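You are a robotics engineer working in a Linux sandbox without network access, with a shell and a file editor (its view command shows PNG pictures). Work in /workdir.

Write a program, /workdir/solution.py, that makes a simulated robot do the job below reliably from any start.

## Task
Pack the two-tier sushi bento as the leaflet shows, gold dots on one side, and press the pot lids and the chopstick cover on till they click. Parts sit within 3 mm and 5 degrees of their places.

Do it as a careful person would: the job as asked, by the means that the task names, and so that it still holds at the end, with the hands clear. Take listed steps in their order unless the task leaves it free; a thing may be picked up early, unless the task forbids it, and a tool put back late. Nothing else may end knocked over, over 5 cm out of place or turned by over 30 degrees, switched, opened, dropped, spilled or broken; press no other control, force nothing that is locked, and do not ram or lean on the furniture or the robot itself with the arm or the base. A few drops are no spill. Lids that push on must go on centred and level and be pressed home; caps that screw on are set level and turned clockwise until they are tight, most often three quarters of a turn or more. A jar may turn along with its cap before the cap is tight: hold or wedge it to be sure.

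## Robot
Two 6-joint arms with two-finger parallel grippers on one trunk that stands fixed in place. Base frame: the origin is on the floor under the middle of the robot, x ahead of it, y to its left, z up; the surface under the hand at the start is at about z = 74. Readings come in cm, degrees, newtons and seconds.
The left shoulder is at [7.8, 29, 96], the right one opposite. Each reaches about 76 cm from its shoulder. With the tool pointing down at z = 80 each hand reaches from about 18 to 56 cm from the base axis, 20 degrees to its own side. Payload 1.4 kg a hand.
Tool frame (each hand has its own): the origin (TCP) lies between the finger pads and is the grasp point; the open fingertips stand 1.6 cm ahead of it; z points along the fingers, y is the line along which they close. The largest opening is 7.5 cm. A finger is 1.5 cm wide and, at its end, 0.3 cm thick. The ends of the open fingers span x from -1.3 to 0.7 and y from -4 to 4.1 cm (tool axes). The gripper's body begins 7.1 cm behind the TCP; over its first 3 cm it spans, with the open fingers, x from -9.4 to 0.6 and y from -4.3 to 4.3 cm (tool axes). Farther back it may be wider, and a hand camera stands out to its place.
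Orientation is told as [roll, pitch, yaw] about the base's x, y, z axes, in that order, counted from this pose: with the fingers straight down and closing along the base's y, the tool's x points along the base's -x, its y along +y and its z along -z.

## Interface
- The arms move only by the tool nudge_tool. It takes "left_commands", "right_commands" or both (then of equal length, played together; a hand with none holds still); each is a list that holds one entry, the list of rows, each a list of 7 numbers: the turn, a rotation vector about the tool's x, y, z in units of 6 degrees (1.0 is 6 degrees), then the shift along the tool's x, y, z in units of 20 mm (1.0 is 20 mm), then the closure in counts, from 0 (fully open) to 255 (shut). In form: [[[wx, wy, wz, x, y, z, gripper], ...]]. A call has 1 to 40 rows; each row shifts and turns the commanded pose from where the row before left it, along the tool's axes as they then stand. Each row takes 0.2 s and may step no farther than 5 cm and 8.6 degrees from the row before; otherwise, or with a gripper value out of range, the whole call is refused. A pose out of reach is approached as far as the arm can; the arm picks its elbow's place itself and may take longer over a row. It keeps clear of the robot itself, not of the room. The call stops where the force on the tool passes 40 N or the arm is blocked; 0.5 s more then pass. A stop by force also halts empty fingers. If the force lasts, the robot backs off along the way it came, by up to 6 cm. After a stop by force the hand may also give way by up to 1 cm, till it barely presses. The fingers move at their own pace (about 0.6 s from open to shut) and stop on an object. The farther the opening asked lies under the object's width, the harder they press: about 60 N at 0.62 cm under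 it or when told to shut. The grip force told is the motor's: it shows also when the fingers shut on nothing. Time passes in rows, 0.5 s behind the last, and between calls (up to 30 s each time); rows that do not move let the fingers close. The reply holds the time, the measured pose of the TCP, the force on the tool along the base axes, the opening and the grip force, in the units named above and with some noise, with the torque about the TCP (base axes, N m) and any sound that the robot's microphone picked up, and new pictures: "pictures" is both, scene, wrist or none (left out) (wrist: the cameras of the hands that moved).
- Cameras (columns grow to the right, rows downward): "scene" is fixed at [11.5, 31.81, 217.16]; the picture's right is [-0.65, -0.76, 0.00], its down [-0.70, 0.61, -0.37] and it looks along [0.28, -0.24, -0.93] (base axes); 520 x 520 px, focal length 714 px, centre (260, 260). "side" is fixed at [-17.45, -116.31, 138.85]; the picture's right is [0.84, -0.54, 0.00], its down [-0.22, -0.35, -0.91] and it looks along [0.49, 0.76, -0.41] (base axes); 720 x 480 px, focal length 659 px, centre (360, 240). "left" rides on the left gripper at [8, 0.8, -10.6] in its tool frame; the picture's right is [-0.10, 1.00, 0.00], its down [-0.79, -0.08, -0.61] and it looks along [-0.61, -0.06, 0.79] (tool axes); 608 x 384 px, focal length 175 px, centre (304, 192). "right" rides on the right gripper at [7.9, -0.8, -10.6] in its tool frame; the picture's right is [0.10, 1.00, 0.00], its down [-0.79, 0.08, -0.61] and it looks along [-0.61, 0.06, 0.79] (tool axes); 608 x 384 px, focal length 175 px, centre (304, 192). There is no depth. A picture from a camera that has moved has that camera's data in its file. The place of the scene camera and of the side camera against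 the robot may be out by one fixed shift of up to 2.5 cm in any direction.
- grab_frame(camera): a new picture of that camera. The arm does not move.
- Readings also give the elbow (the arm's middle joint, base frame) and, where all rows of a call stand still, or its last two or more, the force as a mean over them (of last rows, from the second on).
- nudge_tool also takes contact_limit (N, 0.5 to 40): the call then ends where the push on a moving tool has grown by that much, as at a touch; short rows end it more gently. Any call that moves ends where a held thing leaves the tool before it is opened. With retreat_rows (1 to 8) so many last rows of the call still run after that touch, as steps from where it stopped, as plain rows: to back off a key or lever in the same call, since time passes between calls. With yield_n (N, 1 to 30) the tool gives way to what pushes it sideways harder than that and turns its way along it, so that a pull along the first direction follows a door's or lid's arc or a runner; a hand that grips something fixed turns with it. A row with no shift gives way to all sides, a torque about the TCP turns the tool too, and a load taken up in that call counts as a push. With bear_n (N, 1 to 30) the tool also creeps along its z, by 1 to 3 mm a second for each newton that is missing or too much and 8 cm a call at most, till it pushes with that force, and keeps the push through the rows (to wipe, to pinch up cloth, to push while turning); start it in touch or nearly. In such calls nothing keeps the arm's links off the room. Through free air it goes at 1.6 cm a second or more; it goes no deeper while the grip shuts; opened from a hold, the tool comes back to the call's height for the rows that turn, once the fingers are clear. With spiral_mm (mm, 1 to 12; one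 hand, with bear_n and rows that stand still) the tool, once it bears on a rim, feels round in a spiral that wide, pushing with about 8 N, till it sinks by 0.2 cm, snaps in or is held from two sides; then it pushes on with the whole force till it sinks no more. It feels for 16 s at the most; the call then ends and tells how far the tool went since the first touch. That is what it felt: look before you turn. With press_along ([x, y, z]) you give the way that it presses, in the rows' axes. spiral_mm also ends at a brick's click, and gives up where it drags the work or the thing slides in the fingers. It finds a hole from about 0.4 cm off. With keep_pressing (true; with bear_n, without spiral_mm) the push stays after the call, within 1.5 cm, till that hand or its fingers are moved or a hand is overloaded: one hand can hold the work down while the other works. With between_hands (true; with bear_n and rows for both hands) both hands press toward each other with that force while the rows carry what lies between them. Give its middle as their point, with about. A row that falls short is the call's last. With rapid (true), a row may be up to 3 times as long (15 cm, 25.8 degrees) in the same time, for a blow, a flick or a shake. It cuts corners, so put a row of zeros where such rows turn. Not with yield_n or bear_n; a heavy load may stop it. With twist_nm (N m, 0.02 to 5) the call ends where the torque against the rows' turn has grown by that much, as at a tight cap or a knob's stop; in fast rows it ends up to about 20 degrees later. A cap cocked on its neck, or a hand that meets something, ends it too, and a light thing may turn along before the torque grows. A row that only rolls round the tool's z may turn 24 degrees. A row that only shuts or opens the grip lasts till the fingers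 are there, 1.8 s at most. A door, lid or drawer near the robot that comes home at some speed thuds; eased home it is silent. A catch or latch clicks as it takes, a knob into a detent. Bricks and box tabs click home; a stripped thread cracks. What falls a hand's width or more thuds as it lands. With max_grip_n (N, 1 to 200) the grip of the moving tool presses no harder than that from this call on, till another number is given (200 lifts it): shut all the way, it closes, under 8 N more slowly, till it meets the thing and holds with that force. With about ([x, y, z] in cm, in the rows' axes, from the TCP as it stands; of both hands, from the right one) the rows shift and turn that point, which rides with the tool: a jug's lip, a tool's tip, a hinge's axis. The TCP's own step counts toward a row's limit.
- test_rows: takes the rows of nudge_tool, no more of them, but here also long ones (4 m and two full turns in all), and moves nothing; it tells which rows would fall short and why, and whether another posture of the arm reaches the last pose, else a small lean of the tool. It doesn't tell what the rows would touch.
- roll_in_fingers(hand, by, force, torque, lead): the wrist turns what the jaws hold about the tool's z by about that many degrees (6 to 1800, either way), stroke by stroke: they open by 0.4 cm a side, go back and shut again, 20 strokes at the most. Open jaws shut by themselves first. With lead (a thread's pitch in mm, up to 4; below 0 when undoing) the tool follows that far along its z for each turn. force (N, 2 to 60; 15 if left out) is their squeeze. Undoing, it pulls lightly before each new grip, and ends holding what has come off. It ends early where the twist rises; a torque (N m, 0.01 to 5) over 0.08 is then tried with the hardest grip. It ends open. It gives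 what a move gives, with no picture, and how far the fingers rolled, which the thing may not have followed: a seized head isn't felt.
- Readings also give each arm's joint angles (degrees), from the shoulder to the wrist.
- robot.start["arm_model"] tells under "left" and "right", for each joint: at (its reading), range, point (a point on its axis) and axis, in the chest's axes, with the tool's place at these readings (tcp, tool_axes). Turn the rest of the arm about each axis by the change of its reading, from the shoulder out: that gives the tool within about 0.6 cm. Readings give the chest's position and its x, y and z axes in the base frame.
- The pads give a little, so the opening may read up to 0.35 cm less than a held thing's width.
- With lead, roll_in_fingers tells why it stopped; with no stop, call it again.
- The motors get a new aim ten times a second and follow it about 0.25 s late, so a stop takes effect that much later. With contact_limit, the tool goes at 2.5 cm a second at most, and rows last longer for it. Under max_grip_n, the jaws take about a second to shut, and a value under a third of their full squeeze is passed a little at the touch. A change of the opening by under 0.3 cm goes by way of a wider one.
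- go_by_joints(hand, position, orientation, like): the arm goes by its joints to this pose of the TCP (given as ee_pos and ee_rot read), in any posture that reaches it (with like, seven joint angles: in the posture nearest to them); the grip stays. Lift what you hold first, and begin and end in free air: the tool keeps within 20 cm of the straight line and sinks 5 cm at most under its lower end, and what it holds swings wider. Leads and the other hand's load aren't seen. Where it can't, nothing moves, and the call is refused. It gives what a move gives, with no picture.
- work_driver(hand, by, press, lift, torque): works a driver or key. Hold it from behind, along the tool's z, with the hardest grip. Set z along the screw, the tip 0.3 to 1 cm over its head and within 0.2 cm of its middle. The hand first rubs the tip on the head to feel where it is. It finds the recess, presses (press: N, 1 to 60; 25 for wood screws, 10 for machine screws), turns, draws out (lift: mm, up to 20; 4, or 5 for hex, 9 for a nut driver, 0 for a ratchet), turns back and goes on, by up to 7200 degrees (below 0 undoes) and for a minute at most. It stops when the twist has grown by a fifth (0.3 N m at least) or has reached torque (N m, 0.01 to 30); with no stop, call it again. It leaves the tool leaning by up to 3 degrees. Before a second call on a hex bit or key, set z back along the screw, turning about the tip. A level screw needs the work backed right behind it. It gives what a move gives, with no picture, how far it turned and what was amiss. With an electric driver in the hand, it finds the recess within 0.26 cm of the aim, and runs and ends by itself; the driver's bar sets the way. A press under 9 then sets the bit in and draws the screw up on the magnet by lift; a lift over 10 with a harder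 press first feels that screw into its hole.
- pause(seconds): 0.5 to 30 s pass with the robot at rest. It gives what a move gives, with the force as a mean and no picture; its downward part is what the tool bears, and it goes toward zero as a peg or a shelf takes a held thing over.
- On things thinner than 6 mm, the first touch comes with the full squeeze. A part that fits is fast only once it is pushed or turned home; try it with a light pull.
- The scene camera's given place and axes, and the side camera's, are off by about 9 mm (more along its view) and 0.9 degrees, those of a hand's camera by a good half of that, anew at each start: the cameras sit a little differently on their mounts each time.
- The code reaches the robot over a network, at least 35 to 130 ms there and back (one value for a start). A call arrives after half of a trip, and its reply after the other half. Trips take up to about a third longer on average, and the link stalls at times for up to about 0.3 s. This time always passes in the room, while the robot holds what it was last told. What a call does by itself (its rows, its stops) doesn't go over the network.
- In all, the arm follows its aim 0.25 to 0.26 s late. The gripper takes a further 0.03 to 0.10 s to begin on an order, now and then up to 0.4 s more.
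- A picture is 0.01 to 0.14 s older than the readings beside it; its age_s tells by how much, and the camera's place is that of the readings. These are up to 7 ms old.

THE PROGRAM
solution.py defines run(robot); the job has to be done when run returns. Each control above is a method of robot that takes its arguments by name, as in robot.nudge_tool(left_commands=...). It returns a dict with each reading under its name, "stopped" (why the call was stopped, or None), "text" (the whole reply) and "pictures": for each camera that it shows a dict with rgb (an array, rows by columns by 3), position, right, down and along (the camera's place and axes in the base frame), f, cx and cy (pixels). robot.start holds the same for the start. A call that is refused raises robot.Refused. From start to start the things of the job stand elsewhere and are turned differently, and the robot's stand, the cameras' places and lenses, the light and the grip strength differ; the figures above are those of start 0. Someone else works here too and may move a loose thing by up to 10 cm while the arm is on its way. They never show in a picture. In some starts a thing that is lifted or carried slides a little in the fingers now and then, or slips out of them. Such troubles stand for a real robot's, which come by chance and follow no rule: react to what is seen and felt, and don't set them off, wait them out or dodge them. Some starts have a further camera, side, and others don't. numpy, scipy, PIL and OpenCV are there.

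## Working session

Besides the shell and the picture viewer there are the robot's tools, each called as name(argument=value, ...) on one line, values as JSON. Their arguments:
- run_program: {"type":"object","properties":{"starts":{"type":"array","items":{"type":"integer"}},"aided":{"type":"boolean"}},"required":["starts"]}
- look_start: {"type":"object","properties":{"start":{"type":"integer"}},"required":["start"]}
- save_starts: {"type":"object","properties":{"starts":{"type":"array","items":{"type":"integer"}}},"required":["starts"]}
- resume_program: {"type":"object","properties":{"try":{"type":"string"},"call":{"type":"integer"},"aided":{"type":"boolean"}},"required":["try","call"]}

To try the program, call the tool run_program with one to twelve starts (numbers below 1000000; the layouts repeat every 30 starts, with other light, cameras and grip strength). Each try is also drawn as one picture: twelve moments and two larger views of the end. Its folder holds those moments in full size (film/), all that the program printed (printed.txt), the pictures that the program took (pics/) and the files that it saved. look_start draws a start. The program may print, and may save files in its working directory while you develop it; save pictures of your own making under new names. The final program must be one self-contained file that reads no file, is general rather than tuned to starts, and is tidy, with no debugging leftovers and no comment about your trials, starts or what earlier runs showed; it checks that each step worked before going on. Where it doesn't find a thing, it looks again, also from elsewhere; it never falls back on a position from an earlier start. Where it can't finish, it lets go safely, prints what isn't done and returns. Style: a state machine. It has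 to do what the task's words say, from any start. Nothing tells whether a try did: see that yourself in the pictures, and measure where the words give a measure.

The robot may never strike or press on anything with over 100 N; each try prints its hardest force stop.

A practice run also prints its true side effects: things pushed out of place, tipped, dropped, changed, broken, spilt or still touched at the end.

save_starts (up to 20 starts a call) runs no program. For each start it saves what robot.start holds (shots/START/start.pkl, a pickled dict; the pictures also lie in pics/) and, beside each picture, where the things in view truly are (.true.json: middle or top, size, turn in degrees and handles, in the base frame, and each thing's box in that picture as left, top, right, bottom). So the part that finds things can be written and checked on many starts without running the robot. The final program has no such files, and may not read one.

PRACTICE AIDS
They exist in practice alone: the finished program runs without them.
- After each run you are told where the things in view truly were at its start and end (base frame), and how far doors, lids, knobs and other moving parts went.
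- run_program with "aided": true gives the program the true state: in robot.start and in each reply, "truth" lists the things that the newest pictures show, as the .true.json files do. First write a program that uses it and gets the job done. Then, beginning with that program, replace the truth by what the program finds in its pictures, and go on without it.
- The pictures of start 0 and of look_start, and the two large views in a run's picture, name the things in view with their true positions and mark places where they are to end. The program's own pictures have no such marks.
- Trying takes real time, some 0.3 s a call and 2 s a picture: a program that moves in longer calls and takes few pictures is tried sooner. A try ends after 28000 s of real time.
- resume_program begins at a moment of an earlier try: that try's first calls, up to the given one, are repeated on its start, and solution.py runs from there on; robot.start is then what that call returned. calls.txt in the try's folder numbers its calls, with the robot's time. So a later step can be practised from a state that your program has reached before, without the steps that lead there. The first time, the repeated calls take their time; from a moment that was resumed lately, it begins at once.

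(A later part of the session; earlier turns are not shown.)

```bash
cd /workdir && cat m/b_parts.py
```

```text
# ---------------------------------------------------------------------------------------- parts

# An outline is a solid whose silhouette shows these colours inside, between two heights; a picture's
# edges may lie off it by about so many pixels. With facing, it shows to that side only.
Outline = namedtuple('Outline', 'solid colours low high bias facing', defaults=(-99, 99, 0.2, None))
# A patch is a piece of a part's ground plan, less a hole, that shows these colours at these
# heights (or, if not wanted, does not). Out of sight, it counts as much as its credit.
Patch = namedtuple('Patch', 'colours heights area hole wanted credit', defaults=(None, True, 0.0))
# A mark is some points that show these colours, unless the part is turned round; they face this way.
Mark = namedtuple('Mark', 'colours points facing')

WIDEST, FINGERTIP = 7.5, 1.6
# The hand's pitch, and how far it leans aside to keep clear of something as it takes a part.
SLANTS = [(pitch, 0) for pitch in (15, 5, 25, -5, 33, 40, 46, 50, -15, -25, -35)]
SLANTS += [(pitch, side * lean) for pitch, lean in ((5, 7), (5, 12), (25, 7), (40, 7)) for side in (-1, 1)]


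class Grasp(namedtuple('Grasp', 'pose width cost rough lean', defaults=(False, 0))):
    """The tool's pose in the frame of the held part, the part's width there and how unwelcome the grasp
    is. A rough one only serves to bring the part nearer."""

    def reaching(self):
        """The grasp as it is before the fingers shut and right the part."""
        return self._replace(pose=self.pose @ turn('x', self.lean))

    def basis(self, part):
        """The pose of a part that the grasp goes by: a rough one takes a leaning part as if it stood level."""
        pose, half = part.world(), part.kind.height / 2
        return upright(*(pose @ shift(z=half))[:3, 3], yaw_of(pose)) @ shift(z=-half) if self.rough else pose


def pinches(width, headings, points, cost=0.0):
    """The grasps with the fingertips 1 cm past one of the points, the first of which is the best. The
    hand's heading is across the line along which it closes."""
    return [Grasp(upright(*point, heading) @ turn('y', -pitch) @ DOWN @ shift(z=1 - FINGERTIP), width,
                  cost + 0.08 * math.dist(point, points[0]) ** 2 + ((pitch - 12) / 28) ** 2 + abs(lean), False, lean)
            for point in points for heading in headings for pitch, lean in SLANTS]


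def stretch(width, tips, pitch, cost, spin=0, swivel=0):
    """A rough grasp with the hand held low and its fingertips at this point, for the end of the arm's reach."""
    pose = shift(*tips) @ turn('y', -pitch) @ turn('z', spin) @ turn('y', swivel) @ DOWN @ shift(z=-FINGERTIP)
    return Grasp(pose, width, cost, True)


def round_grasps(width, height):
    far = [(0.5, 1.15, 52, 3), (0.4, 1.6, 55, 4)]
    return pinches(width, [0], [(0, 0, height)]) + [stretch(width, (x, 0, z), pitch, cost) for x, z, pitch, cost in far]


class Kind:
    """What a part looks like and how it is held. Its origin is the middle of its underside; period is
    the turn that leaves it as it was, 0 for a round part; squeeze is the grip force for it. The fingertips
    can drag it by the spots on its top; for a small part, their x counts away from the arm."""

    def __init__(self, name, period, blocks, outlines, patches, grasps=(), squeeze=15, mark=None, spots=()):
        self.name, self.period, self.blocks, self.outlines, self.patches = name, period, blocks, outlines, patches
        self.grasps, self.squeeze, self.mark, self.spots = sorted(grasps, key=lambda grasp: grasp.cost), squeeze, mark, spots
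        self.body = Body(blocks)
        self.hull = Body([Solid(self.body.corners)])
        self.plan = self.body.corners[ConvexHull(self.body.corners[:, :2]).vertices, :2]
        self.radius, self.height = norm(self.plan).max(), self.body.high[2]
        self.large = self.radius > 9 and np.ptp(self.plan[:, 1]) > 3
        self.turns = turn('z', np.arange(0, 360, period or 15))


def nearest_turn(period, seat, pose):
    """The seat, turned by whole periods to be as near as may be to the pose."""
    angle = yaw_of(inverse(seat) @ pose)
    return seat @ turn('z', angle - wrap(angle, period) if period else angle)


BLACK, RED, WOOD, BARE = ('black', 'glare'), ('red', 'pink'), ('table', 'bamboo', 'rice'), ('table', 'sheen')
RICE, WRAP = ('rice', 'cream', 'bamboo'), ('cream', 'rice', 'bamboo', 'carrot', 'avocado')
TIER_PLAN = rounded(rectangle(19.8, 13.3), 0.1, 8)
WALL, FLOOR, FOOT, TIER_HEIGHT = 0.25, 0.4, 0.6, 4.2
SLOT_X, CELL_X, ROW_Y = 3.25, 6.5, 2.8
PLATE_TOP, CRADLE_BED, CRADLE_Y = 1.0, 1.65, 1.15


def plain(colours, plan, heights):
    """The patches of a part of one colour."""
    return [Patch(colours, heights, plan), Patch(colours, heights, rounded(plan, 1.2), rounded(plan, 0.2), False)]


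def tier_kind(name, colours, base, slots):
    top, middle = base + TIER_HEIGHT, base + TIER_HEIGHT / 2 + 0.05
    blocks = [prism(rectangle(20, WALL, y=side * (6.75 - WALL / 2)), base, top) for side in (-1, 1)]
    blocks += [prism(rectangle(WALL, 13.5, x=side * (10 - WALL / 2)), base, top) for side in (-1, 1)]
    blocks.append(prism(rectangle(19.3, 12.8), 0, base + FLOOR))
    blocks += [prism(rectangle(0.9, 0.6, x, y), base, base + 3.2) for x in slots for y in (-6.25, 6.25)]
    side = shift(0, -6.75, middle) @ turn('x', 90)
    outlines = [Outline(prism(rounded(rectangle(19.7, 13.2), 0.1, 8), base, top - 0.08), colours, top - 0.15),
                Outline(moved(prism(circle(0.87), 0, 0.06), side), ('gold',), facing=side[:3, 2])]
    if colours is RED:
        outlines.append(Outline(prism(rounded(rectangle(19.5, 13.0), 0.15, 8), base, top), RED, high=base + 0.1, bias=1.0))
    grasps = []
    for sign in (-1, 1):
        grasps += pinches(WALL, (0, 180), [(x, sign * 6.62, top - 1) for x in (0, -2, 2, -5, 5, -7, 7)])
        grasps += pinches(WALL, (90, 270), [(sign * 9.87, y, top - 1) for y in (0, -2, 2, -4, 4)], 0.5)
    dot = Mark(('gold',), place(side, np.c_[circle(0.4, corners=8), np.zeros(8)]), side[:3, 2])
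    return Kind(name, 360, blocks, outlines, plain(colours, TIER_PLAN, (base, top)), grasps, 45, dot)


def lid_kind():
    plate = prism(TIER_PLAN, FOOT, PLATE_TOP)
    blocks = [plate, prism(rectangle(19.3, 12.8), 0, FOOT)]
    for side in (-1, 1):
        blocks.append(prism(rectangle(0.3, 4.0, x=side * 8.9), PLATE_TOP, 2.5))
        blocks += [prism(rectangle(1.4, width, side * 6.0, y), PLATE_TOP, 2.5)
                   for y, width in ((-1.85, 0.3), (0, 1.2), (1.85, 0.3))]
    grasps = pinches(4.0, [180], [(6.0, 0, 2.2)]) + pinches(0.3, (90, 270), [(8.9, 0, 2.2)], 0.5)
    return Kind('lid', 180, blocks, [Outline(plate, BLACK, PLATE_TOP - 0.1)], plain(BLACK, TIER_PLAN, (PLATE_TOP,)),
                grasps, 45)


def cover_kind():
    plan = rectangle(19, 4.7)
    body = prism(plan, 0, 1.8)
    grasps = pinches(4.7, [0], [(x, 0, 1.5) for x in (0, -2, 2, -4, 4, -6, 6)])
    outlines = [Outline(body, RED, 1.7), Outline(body, RED, high=0.1, bias=0.7)]
    return Kind('chopstick cover', 180, [body], outlines, plain(RED, plan, (0, 1.8)), grasps, 25,
                spots=[(x, y, 1.8) for y in (0, 1.3, -1.3) for x in (-8.4, 8.4)])


def divider_kind():
    plan = rectangle(12.5, 0.3)
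    body = prism(plan, 0, 3.1)
    patches = [Patch(('green',), (1.3, 2.7), plan)]
    grasps = pinches(0.3, [0], [(x, 0, 2.4) for x in (0, -2, 2, -4, 4)])
    return Kind('divider', 180, [body], [Outline(body, ('green',), bias=0.7)], patches, grasps, 45)


def maki_kind(filling):
    outlines = [Outline(prism(circle(1.7), 2.64, 2.65), RICE), Outline(prism(circle(1.8), 0, 2.6), ('nori',), high=2.4)]
    patches = [Patch((filling,), (2.6,), circle(0.45)), Patch(RICE + ('white',), (2.6,), circle(1.5), circle(0.95))]
    return Kind(filling + ' maki', 0, [prism(circle(1.8, corners=12), 0, 2.6)], outlines, patches,
                round_grasps(3.6, 1.8), 8, spots=[(x, 0, 2.6) for x in (1.3, 0.8, 0.3, -0.2)])


def roll_kind():
    section = circle(1, corners=16) * [1.68, 1.48]
    levels = [(section * scale, side * y) for side in (-1, 1) for y, scale in ((4.2, 1), (4.5, 0.8))]
    body = moved(layers(*levels), shift(z=1.5) @ turn('x', 90))
    grasps = pinches(3.4, [90], [(0, y, 1.6) for y in (0, -1.5, 1.5, -3, 3)])
    for pitch, past, cost in ((20, 0.7, 2), (33, 0.4, 3), (44, 0.12, 5), (53, -0.1, 8)):
        grasps += [stretch(3.3, (past * math.sin(pitch * DEG), y, 1.5 - past * math.cos(pitch * DEG)), pitch,
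                           cost + abs(y) / 2 + abs(swivel) / 30, spin, swivel)
                   for y in (0, -2, 2) for spin in (-90, 90) for swivel in (0, -15, 15)]
    return Kind('rice paper roll', 180, [body], [Outline(body, WRAP)], plain(WRAP, rectangle(3.0, 8.6), (1.8,)),
                grasps, 8, spots=[(x, 0, 3.0) for x in (1.6, 0.8, 0.2)])


def ball_kind():
    corners = [[-1.6, -1.5], [1.6, -1.5], [0, 1.5]]
    plan, face, band = rounded(corners, 0.9), rounded(corners, 0.65), rectangle(1.8, 2.0, y=-1.4)
    body = layers((face, 0), (plan, 0.3), (plan, 2.3), (face, 2.6))
    outlines = [Outline(body, ('rice', 'cream'), 0.5), Outline(prism(band, 2.6, 2.62), ('nori', 'black'))]
    patches = [Patch(RICE, (2.6,), face, rounded(band, 0.2)),
               Patch(('nori', 'black', 'glare'), (2.6,), rectangle(1.4, 1.5, y=-1.3))]
    grasps = pinches(4.8, (0, 180), [(0, 0, 1.8)])
    for side in (-1, 1):
        grasps += pinches(4.65, (side * 62, side * 62 + 180), [(side * 0.35, -0.84, 1.8)], 0.5)
    return Kind('rice ball', 360, [prism(rounded(corners, 0.9, 8), 0, 2.6)], outlines, patches, grasps, 8,
                spots=[(0.3, 0, 2.6)])


def chopstick_kind():
    plan = np.array([[-8.5, -0.3], [5.6, -0.3], [8.5, -0.13], [8.5, 0.13], [5.6, 0.3], [-8.5, 0.3]])
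    grasps = [grasp for z, cost in ((0.95, 0), (1.3, 1.5))
              for grasp in pinches(0.6, (0, 180), [(x, 0, z) for x in (0, -1, 1)], cost)]
    patches = plain(WOOD, plan, (0.6,)) + [Patch(BLACK, (0.6,), rectangle(16, 0.8, y=y), wanted=False) for y in (-1.3, 1.3)]
    return Kind('chopstick', 360, [prism(plan, 0, 0.6)], [Outline(prism(plan, 0.59, 0.6), WOOD)], patches, grasps, 20)


def pot_kind(name, side, top):
    """The sauce is glossy, so that its colour is sure only from above."""
    plan = circle(1.68)
    outlines = [Outline(prism(plan, 0, 2.2), side, high=2.1), Outline(prism(circle(1.64), 2.18, 2.19), (), bias=0.4)]
    return Kind(name, 0, [prism(circle(1.68, corners=12), 0, 2.2)], outlines, plain(top, plan, (2.2,)),
                round_grasps(3.36, 1.9), spots=[(2.2, 0, 2.2)])


def pot_lid_kind():
    plan = circle(1.95)
    return Kind('pot lid', 0, [prism(circle(1.95, corners=12), 0, 1.1)], [Outline(prism(plan, 0, 1.1), ('white',), 0.5)],
                plain(('white',), plan, (1.1,)), pinches(3.9, [0], [(0, 0, 1.3)]), 25, spots=[(x, 0, 1.1) for x in (0.8, 0, -0.6)])


def leaflet_kind():
    """The leaflet leans back on a prop; only its margins are plain white."""
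    def strip(length, width, x, up, colours=('white', 'cream'), **options):
        return Patch(colours, (max(up, 0) * 0.866,), rectangle(length, width, x, up * 0.5 - 7.5), **options)

    body = Solid(np.array([[x, y, z] for x in (-21.3, 21.3) for y, z in ((-7.5, 0), (7.5, 26.5), (9, 0))]))
    patches = [strip(41, 0.5, 0, 0.8), strip(41, 0.5, 0, 29.2, credit=0.6), strip(41, 1.0, 0, -2.5, BARE, credit=0.6)]
    patches += [strip(1.5, 2.0, x, 4, wanted=False) for x in (-23, 23)]
    return Kind('leaflet', 360, [body], [], patches)


BLACK_TIER = tier_kind('black tier', BLACK, 0, (-SLOT_X, SLOT_X))
RED_TIER = tier_kind('red tier', RED, FOOT, (SLOT_X,))
LID, COVER, DIVIDER, CHOPSTICK, LEAFLET = lid_kind(), cover_kind(), divider_kind(), chopstick_kind(), leaflet_kind()
MAKI = {filling: maki_kind(filling) for filling in ('carrot', 'avocado', 'cabbage')}
ROLL, BALL, POT_LID = roll_kind(), ball_kind(), pot_lid_kind()
FOOD = *MAKI.values(), ROLL, BALL
CHILLI_POT = pot_kind('chilli pot', ('chilli',), RED + ('chilli',))
PEANUT_POT = pot_kind('peanut pot', ('gold',), ('gold',))


# ------------------------------------------------------------------------------------- the hand

# The edges of a finger as its camera sees them, with y counted outward from the gripping face.
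FINGER_BACK = np.array([[0.6, 0.26, 1.62], [0.61, 0.75, -1.19], [0.62, 2.2, -4.66]])
FINGER_FACE = np.array([[0.05, 0.02, 1.52], [-0.52, 0.04, 1.52], [-1.75, 0.02, 0.08], [-4.48, 0.21, -2.88]])


@lru_cache(maxsize=None)
def hand_body(opening):
    """The fingers, the gripper, the wrist and the camera, in the tool's frame."""
    sections = [(-0.55, 0.27, 1.6), (-2.9, 0.75, -1.2), (-6.0, 2.2, -4.7), (-8.0, 2.6, -7.0)]
    blocks = []
    for side in (-1, 1):
        levels = [(rectangle(0.6 - x, thick, (0.6 + x) / 2, side * (opening + thick) / 2), z) for x, thick, z in sections]
        blocks += [layers(*levels[:2]), layers(*levels[1:])]
    half = max(4.3, opening / 2 + 2.6)
    blocks += [box((-9.4, 0.9), (-half, half), (-10.1, -6.9)), prism(circle(3.5, -4.4, corners=6), -17, -10),
               prism(circle(6.5, -4.4, corners=6), -27, -16),
               layers((rectangle(1.6, 4.0, 8.3), -9.9), (rectangle(3.4, 4.0, 8.7), -11.3), (rectangle(11, 4.0, 4.5), -13.6))]
    return Body(blocks)
```

```bash
cd /workdir && cat m/g_space.py
```

```text
# -------------------------------------------------------------------------------- the work space

SHELF_BOX = box((-20, 16), (-45, 45), (TABLE, 88))
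SHELF = Body([SHELF_BOX])
WHOLE_TABLE = np.array([16.0, -95.0]), np.array([90.0, 50.0])
NEIGHBOURS = np.array([step for step in product((-1, 0, 1), repeat=2) if any(step)])
SWEEP = [(26, -65), (44, -66), (60, -55), (28, -35), (48, -25), (28, -5), (46, 0), (64, 5), (28, 20), (48, 22)]


class Workspace:
    """The table with its parts, the arms and the cameras: looks, finds things and finds ways."""

    def __init__(self, robot):
        self.robot, self.model = robot, Model()
        self.arms = self.right, self.left = Arm(robot, self.model, 'right'), Arm(robot, self.model, 'left')
        picture = robot.start['pictures']['scene']
        self.overhead = Node(self.model, None, camera_pose(picture), spread(1.8, 2.0, 1.0, 1.0))
        self.overhead_gain = colour_gain([picture])
        self.scene, self.extent, self.racks, self.recent = None, None, [], []
        self.mistakes, self.bad_spots, self.bad_poses = [], [], []

    # Room to move

    def gaps(self, body, pose, reach, ignore=(), hollows=True):
        """The gaps, up to reach, between a body at this pose and the things about it, with or
        without their hollows, and its height over the table."""
        corners = place(pose, body.corners)
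        low, high = corners.min(0) - reach, corners.max(0) + reach
        gaps = [SHELF.gap(body, pose, reach)]
        for part in self.model.parts:
            at, margin = part.world(), 1.5 if part.kind is LEAFLET else 0.0
            near = (np.maximum(low - at[:3, 3], at[:3, 3] - high) < part.kind.radius + part.kind.height).all()
            if near and part not in ignore and not isinstance(part.parent, Tool):
                other = part.kind.body if hollows else part.kind.hull
                gaps.append(other.gap(body, inverse(at) @ pose, reach + margin) - margin)
        return np.array(gaps), low[2] + reach - TABLE

    def room(self, arm, pose, reach):
        """How much room, up to reach, the hand and what it holds have with the tool at this pose.
        The height over the table counts half, as unknown things may lie there."""
        bodies = [(hand_body(round(max(arm.width, arm.opening), 1)), pose)]
        if arm.held:
            bodies.append((arm.held.kind.hull, pose @ arm.held.pose))
        gaps = [self.gaps(body, at, reach, hollows=False) for body, at in bodies]
        return min(min(between.min(), (above - 0.6) / 2) for between, above in gaps)

    def hover(self, arm, pose, least=3.0):
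        """The lowest pose above this one that has room all round."""
        for height in np.arange(least, 14, 0.5):
            if self.room(arm, shift(z=height) @ pose, 1.4) >= 1.3:
                break
        return shift(z=height) @ pose

    def lift(self, arm):
        """Takes the hand straight up till it has room."""
        if self.room(arm, arm.pose(), 1.2) < 1.1:
            arm.slide(self.hover(arm, arm.pose(), 0.5), 0.7)

    def route(self, arm, end):
        """Joint angles by way of which the arm gets through free air to these. The farther it is
        from the start and from the end, the more room it keeps."""
        start = arm.tool.angles
        ends = [arm.tool.pose_at(q) for q in (start, end)]
        rooms = [self.room(arm, pose, 3.0) - 0.3 for pose in ends]

        def free(q, growth):
            pose = arm.tool.pose_at(q)
            needs = [room + growth * (miss(pose, near)[0] + miss(pose, near)[2] / 8) for room, near in zip(rooms, ends)]
            return self.room(arm, pose, 2.6) >= min(2.5, *needs)

        for growth, pull, rise in product((0.3, 0.0), (0, 15, 30), (0, 2, 4, 7, 10, 14, 18)):
            height = min(pose[2, 3] for pose in ends) + rise
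            above = [within_range(arm.tool.angles_for(shift(z=max(height - pose[2, 3], 0)) @ pose)) for pose in ends]
            middle = within_range((above[0] + above[1]) / 2 + pull * np.array([0, -1, 1.2, -0.2, 0, 0]))
            way = [start, above[0], middle, above[1], end]
            between = (q for a, b in zip(way, way[1:]) for q in np.linspace(a, b, 2 + int(np.abs(b - a).max() / 2))[1:])
            if all(free(q, growth) for q in between):
                log('  route', growth, pull, rise)  #D
                return way[1:]
        raise Trouble(f'no free way for the {arm.side} arm')

    def other(self, arm):
        return self.left if arm is self.right else self.right

    def go(self, arm, angles):
        self.lift(arm)
        arm.swing(self.route(arm, within_range(angles)))

    def travel(self, arm, pose):
        self.park(self.other(arm))
        self.go(arm, arm.tool.angles_for(pose))

    def park(self, arm, angles=None):
        angles = REST[arm.side] if angles is None else angles
        if np.abs(arm.tool.angles - angles).max() > 5:
            self.go(arm, angles)

    # Looking

    def look(self, arm, *wanted):
        return self.observe(arm, arm.picture(), [part for part in wanted if part])

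    def observe(self, arm, picture, wanted):
        """Corrects the model by the parts near a hand's camera, the wanted ones first. Tells for
        each of those what track tells."""
        view, model = arm.view(picture), self.model
        for part in {*wanted, *(each.base() for each in wanted)} - {arm.held}:
            model.loosen(part, spread(0.03, 0, 0, 0.2))
        results = [(track_held if part is arm.held else track)(model, view, arm.camera, part) for part in wanted]
        for part in model.parts:
            middle = place(inverse(arm.camera.world()), part.world()[None, :3, 3])[0]
            near = middle[2] > 0 and norm(middle) < 18 + 1.5 * part.kind.radius
            if near and part.kind.outlines and part not in wanted and part is not arm.held:
                notice(model, view, arm.camera, part)
        view.pose = arm.camera.world()
        self.recent = self.recent[-5:] + [view]
        snap(self, view, arm.camera, wanted, results)  #D
        return results

    def viewpoint(self, arm, point, distance, spin=0.0, side=0.0, heading=None):
        """A pose from which the hand's camera sees a point from about this far; with a heading, from straight above."""
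        bearing, best = (arm.bearing(point), 0) if heading is None else (heading, -15)
        farther, tilt = np.array(list(product((0, 3, 6, 10, 15, 22, 30), (0, 12, 24, 36, 48, -8, -15, -30)))).T
        sights = np.array([shift(*(distance + more) * np.array([0.26, 0, -0.97]) + [-8, 0, 10.6]) for more in farther])
        poses = upright(*point, bearing) @ turn('y', -tilt) @ turn('x', side) @ turn('z', spin) @ DOWN @ sights
        costs = farther + ((tilt - best) / 15) ** 2 + strain(arm.tool.angles_for(poses))
        for pose in poses[np.argsort(costs)[:np.isfinite(costs).sum()]]:
            hidden = SHELF_BOX.hides((pose @ arm.camera.pose)[:3, 3], point[None], 2.0)[0] and point[0] > 18
            if not hidden and self.room(arm, pose, 3.0) >= 2.4:
                return pose
        return None

    def nearest_arm(self, point):
        return min(self.arms, key=lambda arm: norm(point[:2] - arm.foot))

    def look_from_above(self):
        for arm in self.arms:
            self.park(arm, ASIDE)
        picture = self.robot.grab_frame(camera='scene')['pictures']['scene']
        self.scene = View(picture, self.overhead_gain, self.overhead.world())

    def glimpse(self, part):
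        """Where a large dark part shows in a new picture from above."""
        self.look_from_above()
        hit = search([self.scene], LID, TABLE, part.world()[:2, 3] - 5, part.world()[:2, 3] + 5)[0]
        return upright(hit.x, hit.y, TABLE, hit.yaw)

    def calibrate(self, arm, part, kinds):
        """Learns an arm's errors, and its camera's mount and colours, from views of a large part;
        they also tell which of these kinds it is."""
        shots, before = [], self.glimpse(part)
        for distance, spin, side in ((27, 0, 0), (25, 30, 8), (22, 70, 0), (20, 15, -10), (23, -30, 8), (21, -70, 0),
                                     (19, -15, -8), (25, 0, 15)):
            pose = self.viewpoint(arm, part.world()[:3, 3] + 2 * UP, distance, spin, side)
            if pose is not None:
                self.travel(arm, pose)
                shots.append((arm.picture(), arm.reply))
        if len(shots) < 4:
            raise Trouble(f'the {arm.side} camera cannot get near the {part}')
        aside, _, turned = miss(nearest_turn(180, self.glimpse(part), before), before)
        if aside > 0.7 or turned > 5:
            raise Trouble(f'the {part} has been moved')
        self.learn(arm, part, kinds, shots)

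    def learn(self, arm, part, kinds, shots):
        self.model.loosen(part, spread(3, 0, 0, 5))
        pictures, latest = [picture for picture, _ in shots], arm.reply
        arm.gain = colour_gain(pictures)
        if not fit_fingers(self.model, pictures, arm.gain, arm.camera, arm.width):
            raise Trouble(f'the {arm.side} camera does not see its fingers')
        results = {kind: [] for kind in kinds}
        for picture, reply in shots:
            arm.take(reply)
            for part.kind in kinds:
                results[part.kind].append(measure(self.model, arm.view(picture), arm.camera, part))
        scores = {kind: np.mean([fit.share / (1 + surprise / 25) for fit, surprise in results[kind]]) for kind in kinds}
        part.kind = max(kinds, key=scores.get)
        log('scores', arm.side, [(kind.name, round(score, 2)) for kind, score in scores.items()])  #D
        if scores[part.kind] < 0.4:
            raise Trouble(f'the {arm.side} camera does not make out the {part}')
        steps = np.array([fit.step for fit, _ in results[part.kind]]) / spread(1, 1, 3, 3)
        for k in np.argsort(norm(steps - np.median(steps, 0))):
            arm.take(shots[k][1])
            view = arm.view(pictures[k])
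            track(self.model, view, arm.camera, part)
            view.pose = arm.camera.world()
            self.recent = self.recent[-7:] + [view]
            snap(self, view, arm.camera, [part], [])  #D
        arm.take(latest)
        log('errors', arm.side, arm.tool.errors)  #D

    # Finding things

    def candidates(self, kind, views, count=1):
        """The best places for a part of this kind in what the known parts leave free of the views."""
        self.scene.pose = self.overhead.world()
        yaws = np.arange(-125, -54, 2.5) if kind is LEAFLET else np.arange(0, 180, 3) if kind.radius > 6 else None
        low, high = WHOLE_TABLE[0] + min(0.7 * kind.radius, kind.plan[:, 1].max() + 2), WHOLE_TABLE[1] - (0, 1.5 * kind.radius)
        return search([view.without(self.model.parts) for view in views], kind, rest_height(kind), low, high, yaws, count)

    def add(self, kind, hit):
        log('found', kind.name, np.array(hit))  #D
        return Part(self.model, kind, upright(hit.x, hit.y, rest_height(kind), hit.yaw),
                    rest_spread(kind) + spread(2.5 if kind.large else 0.2, 0, 0, 0))

    def register(self, part):
        """Corrects the overhead camera and a large part by each other."""
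        track(self.model, self.scene, self.overhead, part)

    def lose(self, part):
        self.model.parts.remove(part)

    def find(self, kind, count, views, least=0.15):
        """Adds up to so many parts of a kind to the model."""
        return [self.add(kind, hit) for hit in self.candidates(kind, views, count) if hit.score > least]

    def confirm(self, part):
        """Makes sure of a part by a close look, or else takes it out of the model."""
        try:
            found = self.identify(part)
        except Trouble:
            found = False
        if not found:
            self.mistakes.append(part.kind)
            self.lose(part)
        return found

    def spot(self, part, reach):
        """Whether a small part shows from above within reach of its place; it is then taken to lie where it shows."""
        x, y, z = part.world()[:3, 3]
        floor = z if z > TABLE + 2 else rest_height(part.kind)
        hit = search([self.scene], part.kind, floor, (x - reach, y - reach), (x + reach, y + reach))[0]
        if hit.score > 0.1:
            part.put(None, upright(hit.x, hit.y, floor, hit.yaw), rest_spread(part.kind))
        return hit.score > 0.1

    def refresh(self, kinds):
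        """Brings the model up to date from above; kinds lists the parts that should lie about."""
        self.look_from_above()
        for part in [part for part in self.model.parts if part.parent is None and part.kind.outlines]:
            if part.kind.large:
                self.register(part)
            elif part.kind is not CHOPSTICK and not self.spot(part, 1.2):
                self.lose(part)
        self.complete(kinds, self.scene)

    def complete(self, kinds, view, least=0.15):
        """Adds the parts of these kinds that the model lacks and that show from above, unless that view has misled twice."""
        for kind in sorted(dict.fromkeys(kinds), key=lambda kind: (kind is CHOPSTICK) - (kind is ROLL)):
            lacking = kinds.count(kind) - sum(part.kind is kind for part in self.model.parts)
            if lacking > 0 and self.mistakes.count(kind) < 2:
                self.find(kind, lacking, [view], least)

    def sweep(self):
        """Gives views of the whole table: one from above, then some through the hands' cameras."""
        self.look_from_above()
        yield self.scene
        for point in np.c_[SWEEP, np.full(len(SWEEP), TABLE)]:
            arm = self.nearest_arm(point)
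            pose = self.viewpoint(arm, point, 26)
            if pose is not None:
                self.travel(arm, pose)
                self.look(arm)
                yield self.recent[-1]

    def seek(self, kind):
        """Searches the table for one more part of a kind, and makes sure of it by a close look."""
        hits, wrong = [hit for view in self.sweep() for hit in self.candidates(kind, [view], 2)], []
        for hit in sorted(hits, reverse=True):
            if hit.score > 0.05 and len(wrong) < 6 and all(math.dist(hit[1:3], spot) > 2 for spot in wrong):
                part = self.add(kind, hit)
                if self.confirm(part):
                    return part
                wrong.append(hit[1:3])
        return None

    def oversee(self, part, host):
        """Looks into a tier from over its middle, so that its whole rim shows, and tells whether a part is seen in it."""
        point = (host.world() @ shift(z=host.kind.height))[:3, 3]
        arm = self.nearest_arm(point)
        self.lift(arm)
        arm.opening = WIDEST
        pose = self.viewpoint(arm, point, 17, heading=wrap(yaw_of(host.world()) + 90, 180))
        if pose is None:
            return self.identify(part, host)
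        self.travel(arm, pose)
        return self.look(arm, host, part)[1] or self.identify(part, host)

    def identify(self, part, host=None):
        """Takes a close look at a part, and from other sides if it is not made out or to tell which way round it lies."""
        misses = 0
        for side, spin in ((0, 0), (1, 0), (-1, 0), (1, 40), (-1, -40), (1, -40), (-1, 40)):
            point = place(part.world(), np.array([[0, side * part.kind.radius, part.kind.height / 2]]))[0]
            arm = self.nearest_arm(point)
            self.lift(arm)
            if not arm.held:
                arm.opening = WIDEST
            pose = self.viewpoint(arm, point, 15 + part.kind.height, spin)
            if pose is None:
                continue
            self.travel(arm, pose)
            seen = self.look(arm, host, part)[-1]
            misses += seen is False
            if misses > (2 if part.kind is DIVIDER else 1):
                return False
            if seen and (part.facing > 0.9 or not (part.kind.mark or part.kind is CHOPSTICK)):
                return True
        return False

    def plans(self):
        """The corners of each part on a map of the table, which has two cells to the cm."""
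        return {part: ((place(part.world(), part.kind.body.corners)[:, :2] - WHOLE_TABLE[0]) * 2).astype(np.int32)
                for part in self.model.parts}

    def chart(self):
        """Notes how far the table is known to go, and where the racks stand, which are of its colour."""
        plans = self.plans()
        self.extent = cv2.convexHull(np.vstack(list(plans.values())))
        racked = ([plan for part, plan in plans.items() if part.kind is kind] for kind in (DIVIDER, CHOPSTICK))
        self.racks = [cv2.convexHull(np.vstack(group)) for group in racked if group]

    def bare_table(self, part):
        """A map of where the table is bare but for this part."""
        xs, ys = (np.arange(a, b, 0.5, np.float32) for a, b in zip(*WHOLE_TABLE))
        bare = ground_map([self.scene], BARE, [TABLE], xs, ys)[0]
        bare = (cv2.medianBlur(bare, 3) > 0.5).astype(np.uint8)
        for rack in self.racks:
            cv2.fillConvexPoly(bare, rack, 0)
            cv2.polylines(bare, [rack], True, 0, 6)
        for other, plan in self.plans().items():
            cv2.fillConvexPoly(bare, cv2.convexHull(plan), int(other is part))
        return bare

    def free_spots(self, part, seat):
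        """Poses on bare table in which a part can be set down on its way to a seat, if possible
        with bare table behind them for a low hand, and away from the spots that have given trouble."""
        self.look_from_above()
        bare = self.bare_table(part)
        inside = cv2.fillConvexPoly(np.zeros_like(bare), self.extent, 1)
        room, clear = (cv2.distanceTransform(area, cv2.DIST_L2, 5) / 2 for area in (bare * inside, bare))
        grid = WHOLE_TABLE[0] + np.stack(np.indices(bare.shape)[::-1], -1) / 2
        feet = [self.nearest_arm(pose[:3, 3]).foot for pose in (part.world(), seat)]
        cost = np.maximum(*(np.abs(norm(grid - foot) - 42) for foot in feet)) + 4 * np.maximum(part.kind.radius + 3 - room, 0)
        back = (feet[0] - grid) / norm(feet[0] - grid)[..., None]
        for behind in (12, 16):
            cost += 3 * np.maximum(4 - sample(clear, (grid + behind * back - WHOLE_TABLE[0]) * 2), 0)
        cost += 5 * np.maximum(norm(grid - feet[0]) - 62, 0)
        for spot in self.bad_spots:
            cost[norm(grid - spot) < 4] = np.inf
        cost[room < part.kind.radius + 0.8] = np.inf
        spots = []
        for _ in range(5):
            spot = grid.reshape(-1, 2)[cost.argmin()]
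            if np.isfinite(cost.min()):
                spots += [upright(*spot, TABLE, yaw) for yaw in np.arange(0, part.kind.period or 1, 30)]
            cost[norm(grid - spot) < 5] = np.inf
        return spots

    # Holding

    def take_hold(self, arm, part, grasp):
        """Fixes a part to a hand whose fingers have shut on it and so have centred it."""
        part.align(arm.pose() @ inverse(grasp.pose))
        self.model.hand_over(part, arm.tool)
        part.pose = pose_of(step_of(part.pose @ grasp.pose) * [1, 0, 1, 0, 1, 0]) @ inverse(grasp.pose)
        self.model.loosen(part, spread(0.06, 0.06, 1.5, 1.5))
        arm.held = part

    def let_go(self, arm, host):
        """Opens the fingers as far as there is room, and takes them straight up."""
        part = arm.held
        arm.ease()
        if host:
            self.model.hand_over(part, host)
            self.model.loosen(part, spread(0.15, 0.1, 1.5, 2))
            arm.held = None
        else:
            self.drop(arm, rest_height(part.kind), rest_spread(part.kind))
        for opening in np.minimum(arm.width + np.array([2.0, 1.6, 1.2, 0.8]), WIDEST):
            if self.gaps(hand_body(round(opening, 1)), arm.pose(), 0.5, (part,))[0].min() > 0.35:
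                break
        arm.open(opening)
        arm.rise(2.0)
        self.lift(arm)

    def drop(self, arm, floor, sigma):
        """Takes a part that has left the fingers to lie somewhere under them, at about this height."""
        part, arm.held = arm.held, None
        pose = part.world()
        part.put(None, upright(*pose[:2, 3], floor, yaw_of(pose)), sigma)

    # Planning

    def poke(self, arm, point):
        """The steepest pose in easy reach that has the fingertips at this point."""
        pitches = np.array([8, 15, 22, 30, 38, 46])
        tools = upright(*point, arm.bearing(point)) @ turn('y', -pitches) @ DOWN @ shift(z=-FINGERTIP)
        return tools[np.argmin(strain(arm.tool.angles_for(shift(z=2) @ tools)) + (pitches / 20) ** 2)]

    def distrust(self, arm, tools):
        """An extra cost for those poses of a tool that are like ones that have given trouble."""
        return sum(3.0 * (norm(tools[:, :3, 3] - pose[:3, 3]) < 2.5) * (np.abs(tools - pose)[:, :3, :3].max((1, 2)) < 0.3)
                   for side, pose in self.bad_poses if side == arm.side)

    def effort(self, arm, part, pose, grasp, spare, limit=np.inf):
        """The least cost, and the tool's pose for it, of holding a part so at this pose, in any
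        turn that leaves the part as it is. spare is how much wider than the part the fingers open."""
        tools = pose @ part.kind.turns @ grasp.pose
        costs = (strain(arm.tool.angles_for(tools)) + strain(arm.tool.angles_for(shift(z=5.0) @ tools))) / 2
        costs += self.distrust(arm, tools)
        ignore = () if np.allclose(pose, part.world()) and not grasp.rough else (part,)
        best = limit, None
        for k in np.argsort(costs):
            if costs[k] >= best[0]:
                break
            tool = shift(z=spare / 2 * abs(tools[k, 2, 1])) @ tools[k]
            gaps, above = self.gaps(hand_body(round(min(grasp.width + spare, WIDEST), 1)), tool, 0.6, ignore)
            cost = costs[k] + 4 * np.square(1 - gaps / 0.6).sum()
            if gaps.min() > 0.08 and above > (-0.2 if grasp.rough else 0.08) and cost < best[0]:
                best = cost, tools[k]
        return best if best[1] is not None else (np.inf, None)

    def best_grasp(self, arm, part, start, end, final, limit=np.inf):
        """The cost and the grasp with which an arm best takes a part from one pose, or from where it lies, to
        another. For the final move the hand should be steep, as its camera then sees best where the part goes."""
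        best = limit, None
        for grasp in part.kind.grasps:
            cost = grasp.cost
            if final:
                cost += np.inf if grasp.rough else (max(lean_of(grasp.pose @ DOWN) - 15, 0) / 10) ** 2
            for at, held, spare in ((grasp.basis(part) if start is None else start, grasp.reaching(), 1.6), (end, grasp, 0.8)):
                if cost < best[0]:
                    cost += self.effort(arm, part, at, held, spare, best[0] - cost)[0]
            if cost < best[0]:
                best = cost, grasp
        return best if best[1] else (np.inf, None)

    def fingertips_fit(self, arm, part, tool):
        gaps, above = self.gaps(hand_body(0), tool, 0.7, (part,))
        return np.isfinite(strain(arm.tool.angles_for(tool))) and min(gaps.min(), above) > 0.5

    def drag_pose(self, arm, part, point, spare):
        """The tool's pose with its shut fingers at this point on top of a part, and with room to draw back so far."""
        angles = np.array(list(product(range(-60, 61, 15), range(20, 77, 4), range(-90, 91, 30))))
        heading, pitch, spin = angles.T
        tools = (upright(*point, arm.bearing(point)) @ turn('z', heading) @ turn('y', -pitch) @ turn('z', spin)
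                 @ DOWN @ shift(z=-FINGERTIP))
        joints = arm.tool.angles_for(shift(z=1.5) @ tools)
        costs = strain(joints) + (np.maximum(70 - joints[:, 2], 0) / 20) ** 2 + pitch / 40 + self.distrust(arm, tools)
        back = shift(*turn('z', arm.bearing(point))[:3, 0] * -spare)
        for k in np.argsort(costs)[:np.isfinite(costs).sum()]:
            if self.fingertips_fit(arm, part, tools[k]) and self.fingertips_fit(arm, part, back @ tools[k]):
                return tools[k]
        return None

    def drag_way(self, arm, part, tool, steps, final, limit):
        """The cost of the best way, made of these steps, on which the tool can drag a part to where it is
        easy to grasp, or at least a little nearer, and the tool's poses on it."""
        start, bare = part.world(), self.bare_table(part).astype(np.float32)
        tips = (tool @ shift(z=FINGERTIP))[:3, 3]
        queue, seen, best = [(0.0, (0, 0, 0), 0, [])], set(), (limit, None)
        while queue and queue[0][0] < best[0]:
            cost, way, _, tools = heappop(queue)
            if way in seen:
                continue
            seen.add(way)
            pose = shift(*way) @ start
            at = upright(*tips + way, arm.bearing(tips + way) - arm.bearing(tips)) @ shift(*-tips) @ tool
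            if tools:
                if self.gaps(part.kind.hull, pose, 0.6, (part,))[0].min() < 0.5 or not self.fingertips_fit(arm, part, at):
                    continue
                gain = math.dist(start[:2, 3], arm.foot) - math.dist(pose[:2, 3], arm.foot)
                total = cost + min(self.best_grasp(arm, part, pose, pose, final, best[0] - cost)[0], 50 - 4 * min(gain, 3))
                best = (total, tools + [at]) if total < best[0] else best
            for step in steps:
                edges = place(shift(*step) @ pose, part.kind.body.points)[:, :2]
                cluttered = 2 - 2 * sample(bare, (edges[None] - WHOLE_TABLE[0]) * 2).mean()
                rate = cluttered + (0.25 if part.kind.large else 0.5)
                heappush(queue, (cost + norm(step) * rate, tuple(way + step), len(seen), tools + [at]))
        return best

    def drag_plan(self, arm, part):
        """The tool's poses for dragging a part that is hard to grasp where it lies. A small part would tip
        over unless it is drawn straight away from the side on which the fingertips lie."""
        pose, best = part.world(), (50.0, None)
        final = part.kind.large or self.best_grasp(arm, part, None, pose, False)[1] is not None
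        headings = [yaw_of(pose)] if part.kind.large else arm.bearing(pose[:3, 3]) + np.array([0, -25, 25, -50, 50])
        for spare, spot, heading in product((4, 0) if part.kind.large else (1,), part.kind.spots, headings):
            frame = upright(*pose[:3, 3], heading)
            steps = (2 * NEIGHBOURS if part.kind.large else np.array([[-1, 0]])) @ (frame[:3, :2].T * 64).round() / 64
            tool = self.drag_pose(arm, part, (frame @ shift(*spot))[:3, 3] + 0.3 * UP, spare)
            if tool is not None:
                cost, tools = self.drag_way(arm, part, tool, steps, final, best[0])
                best = (cost - 2, tools) if tools else best
        if best[1] is None:
            raise Trouble(f'the {part} is out of reach')
        return best[1]
```

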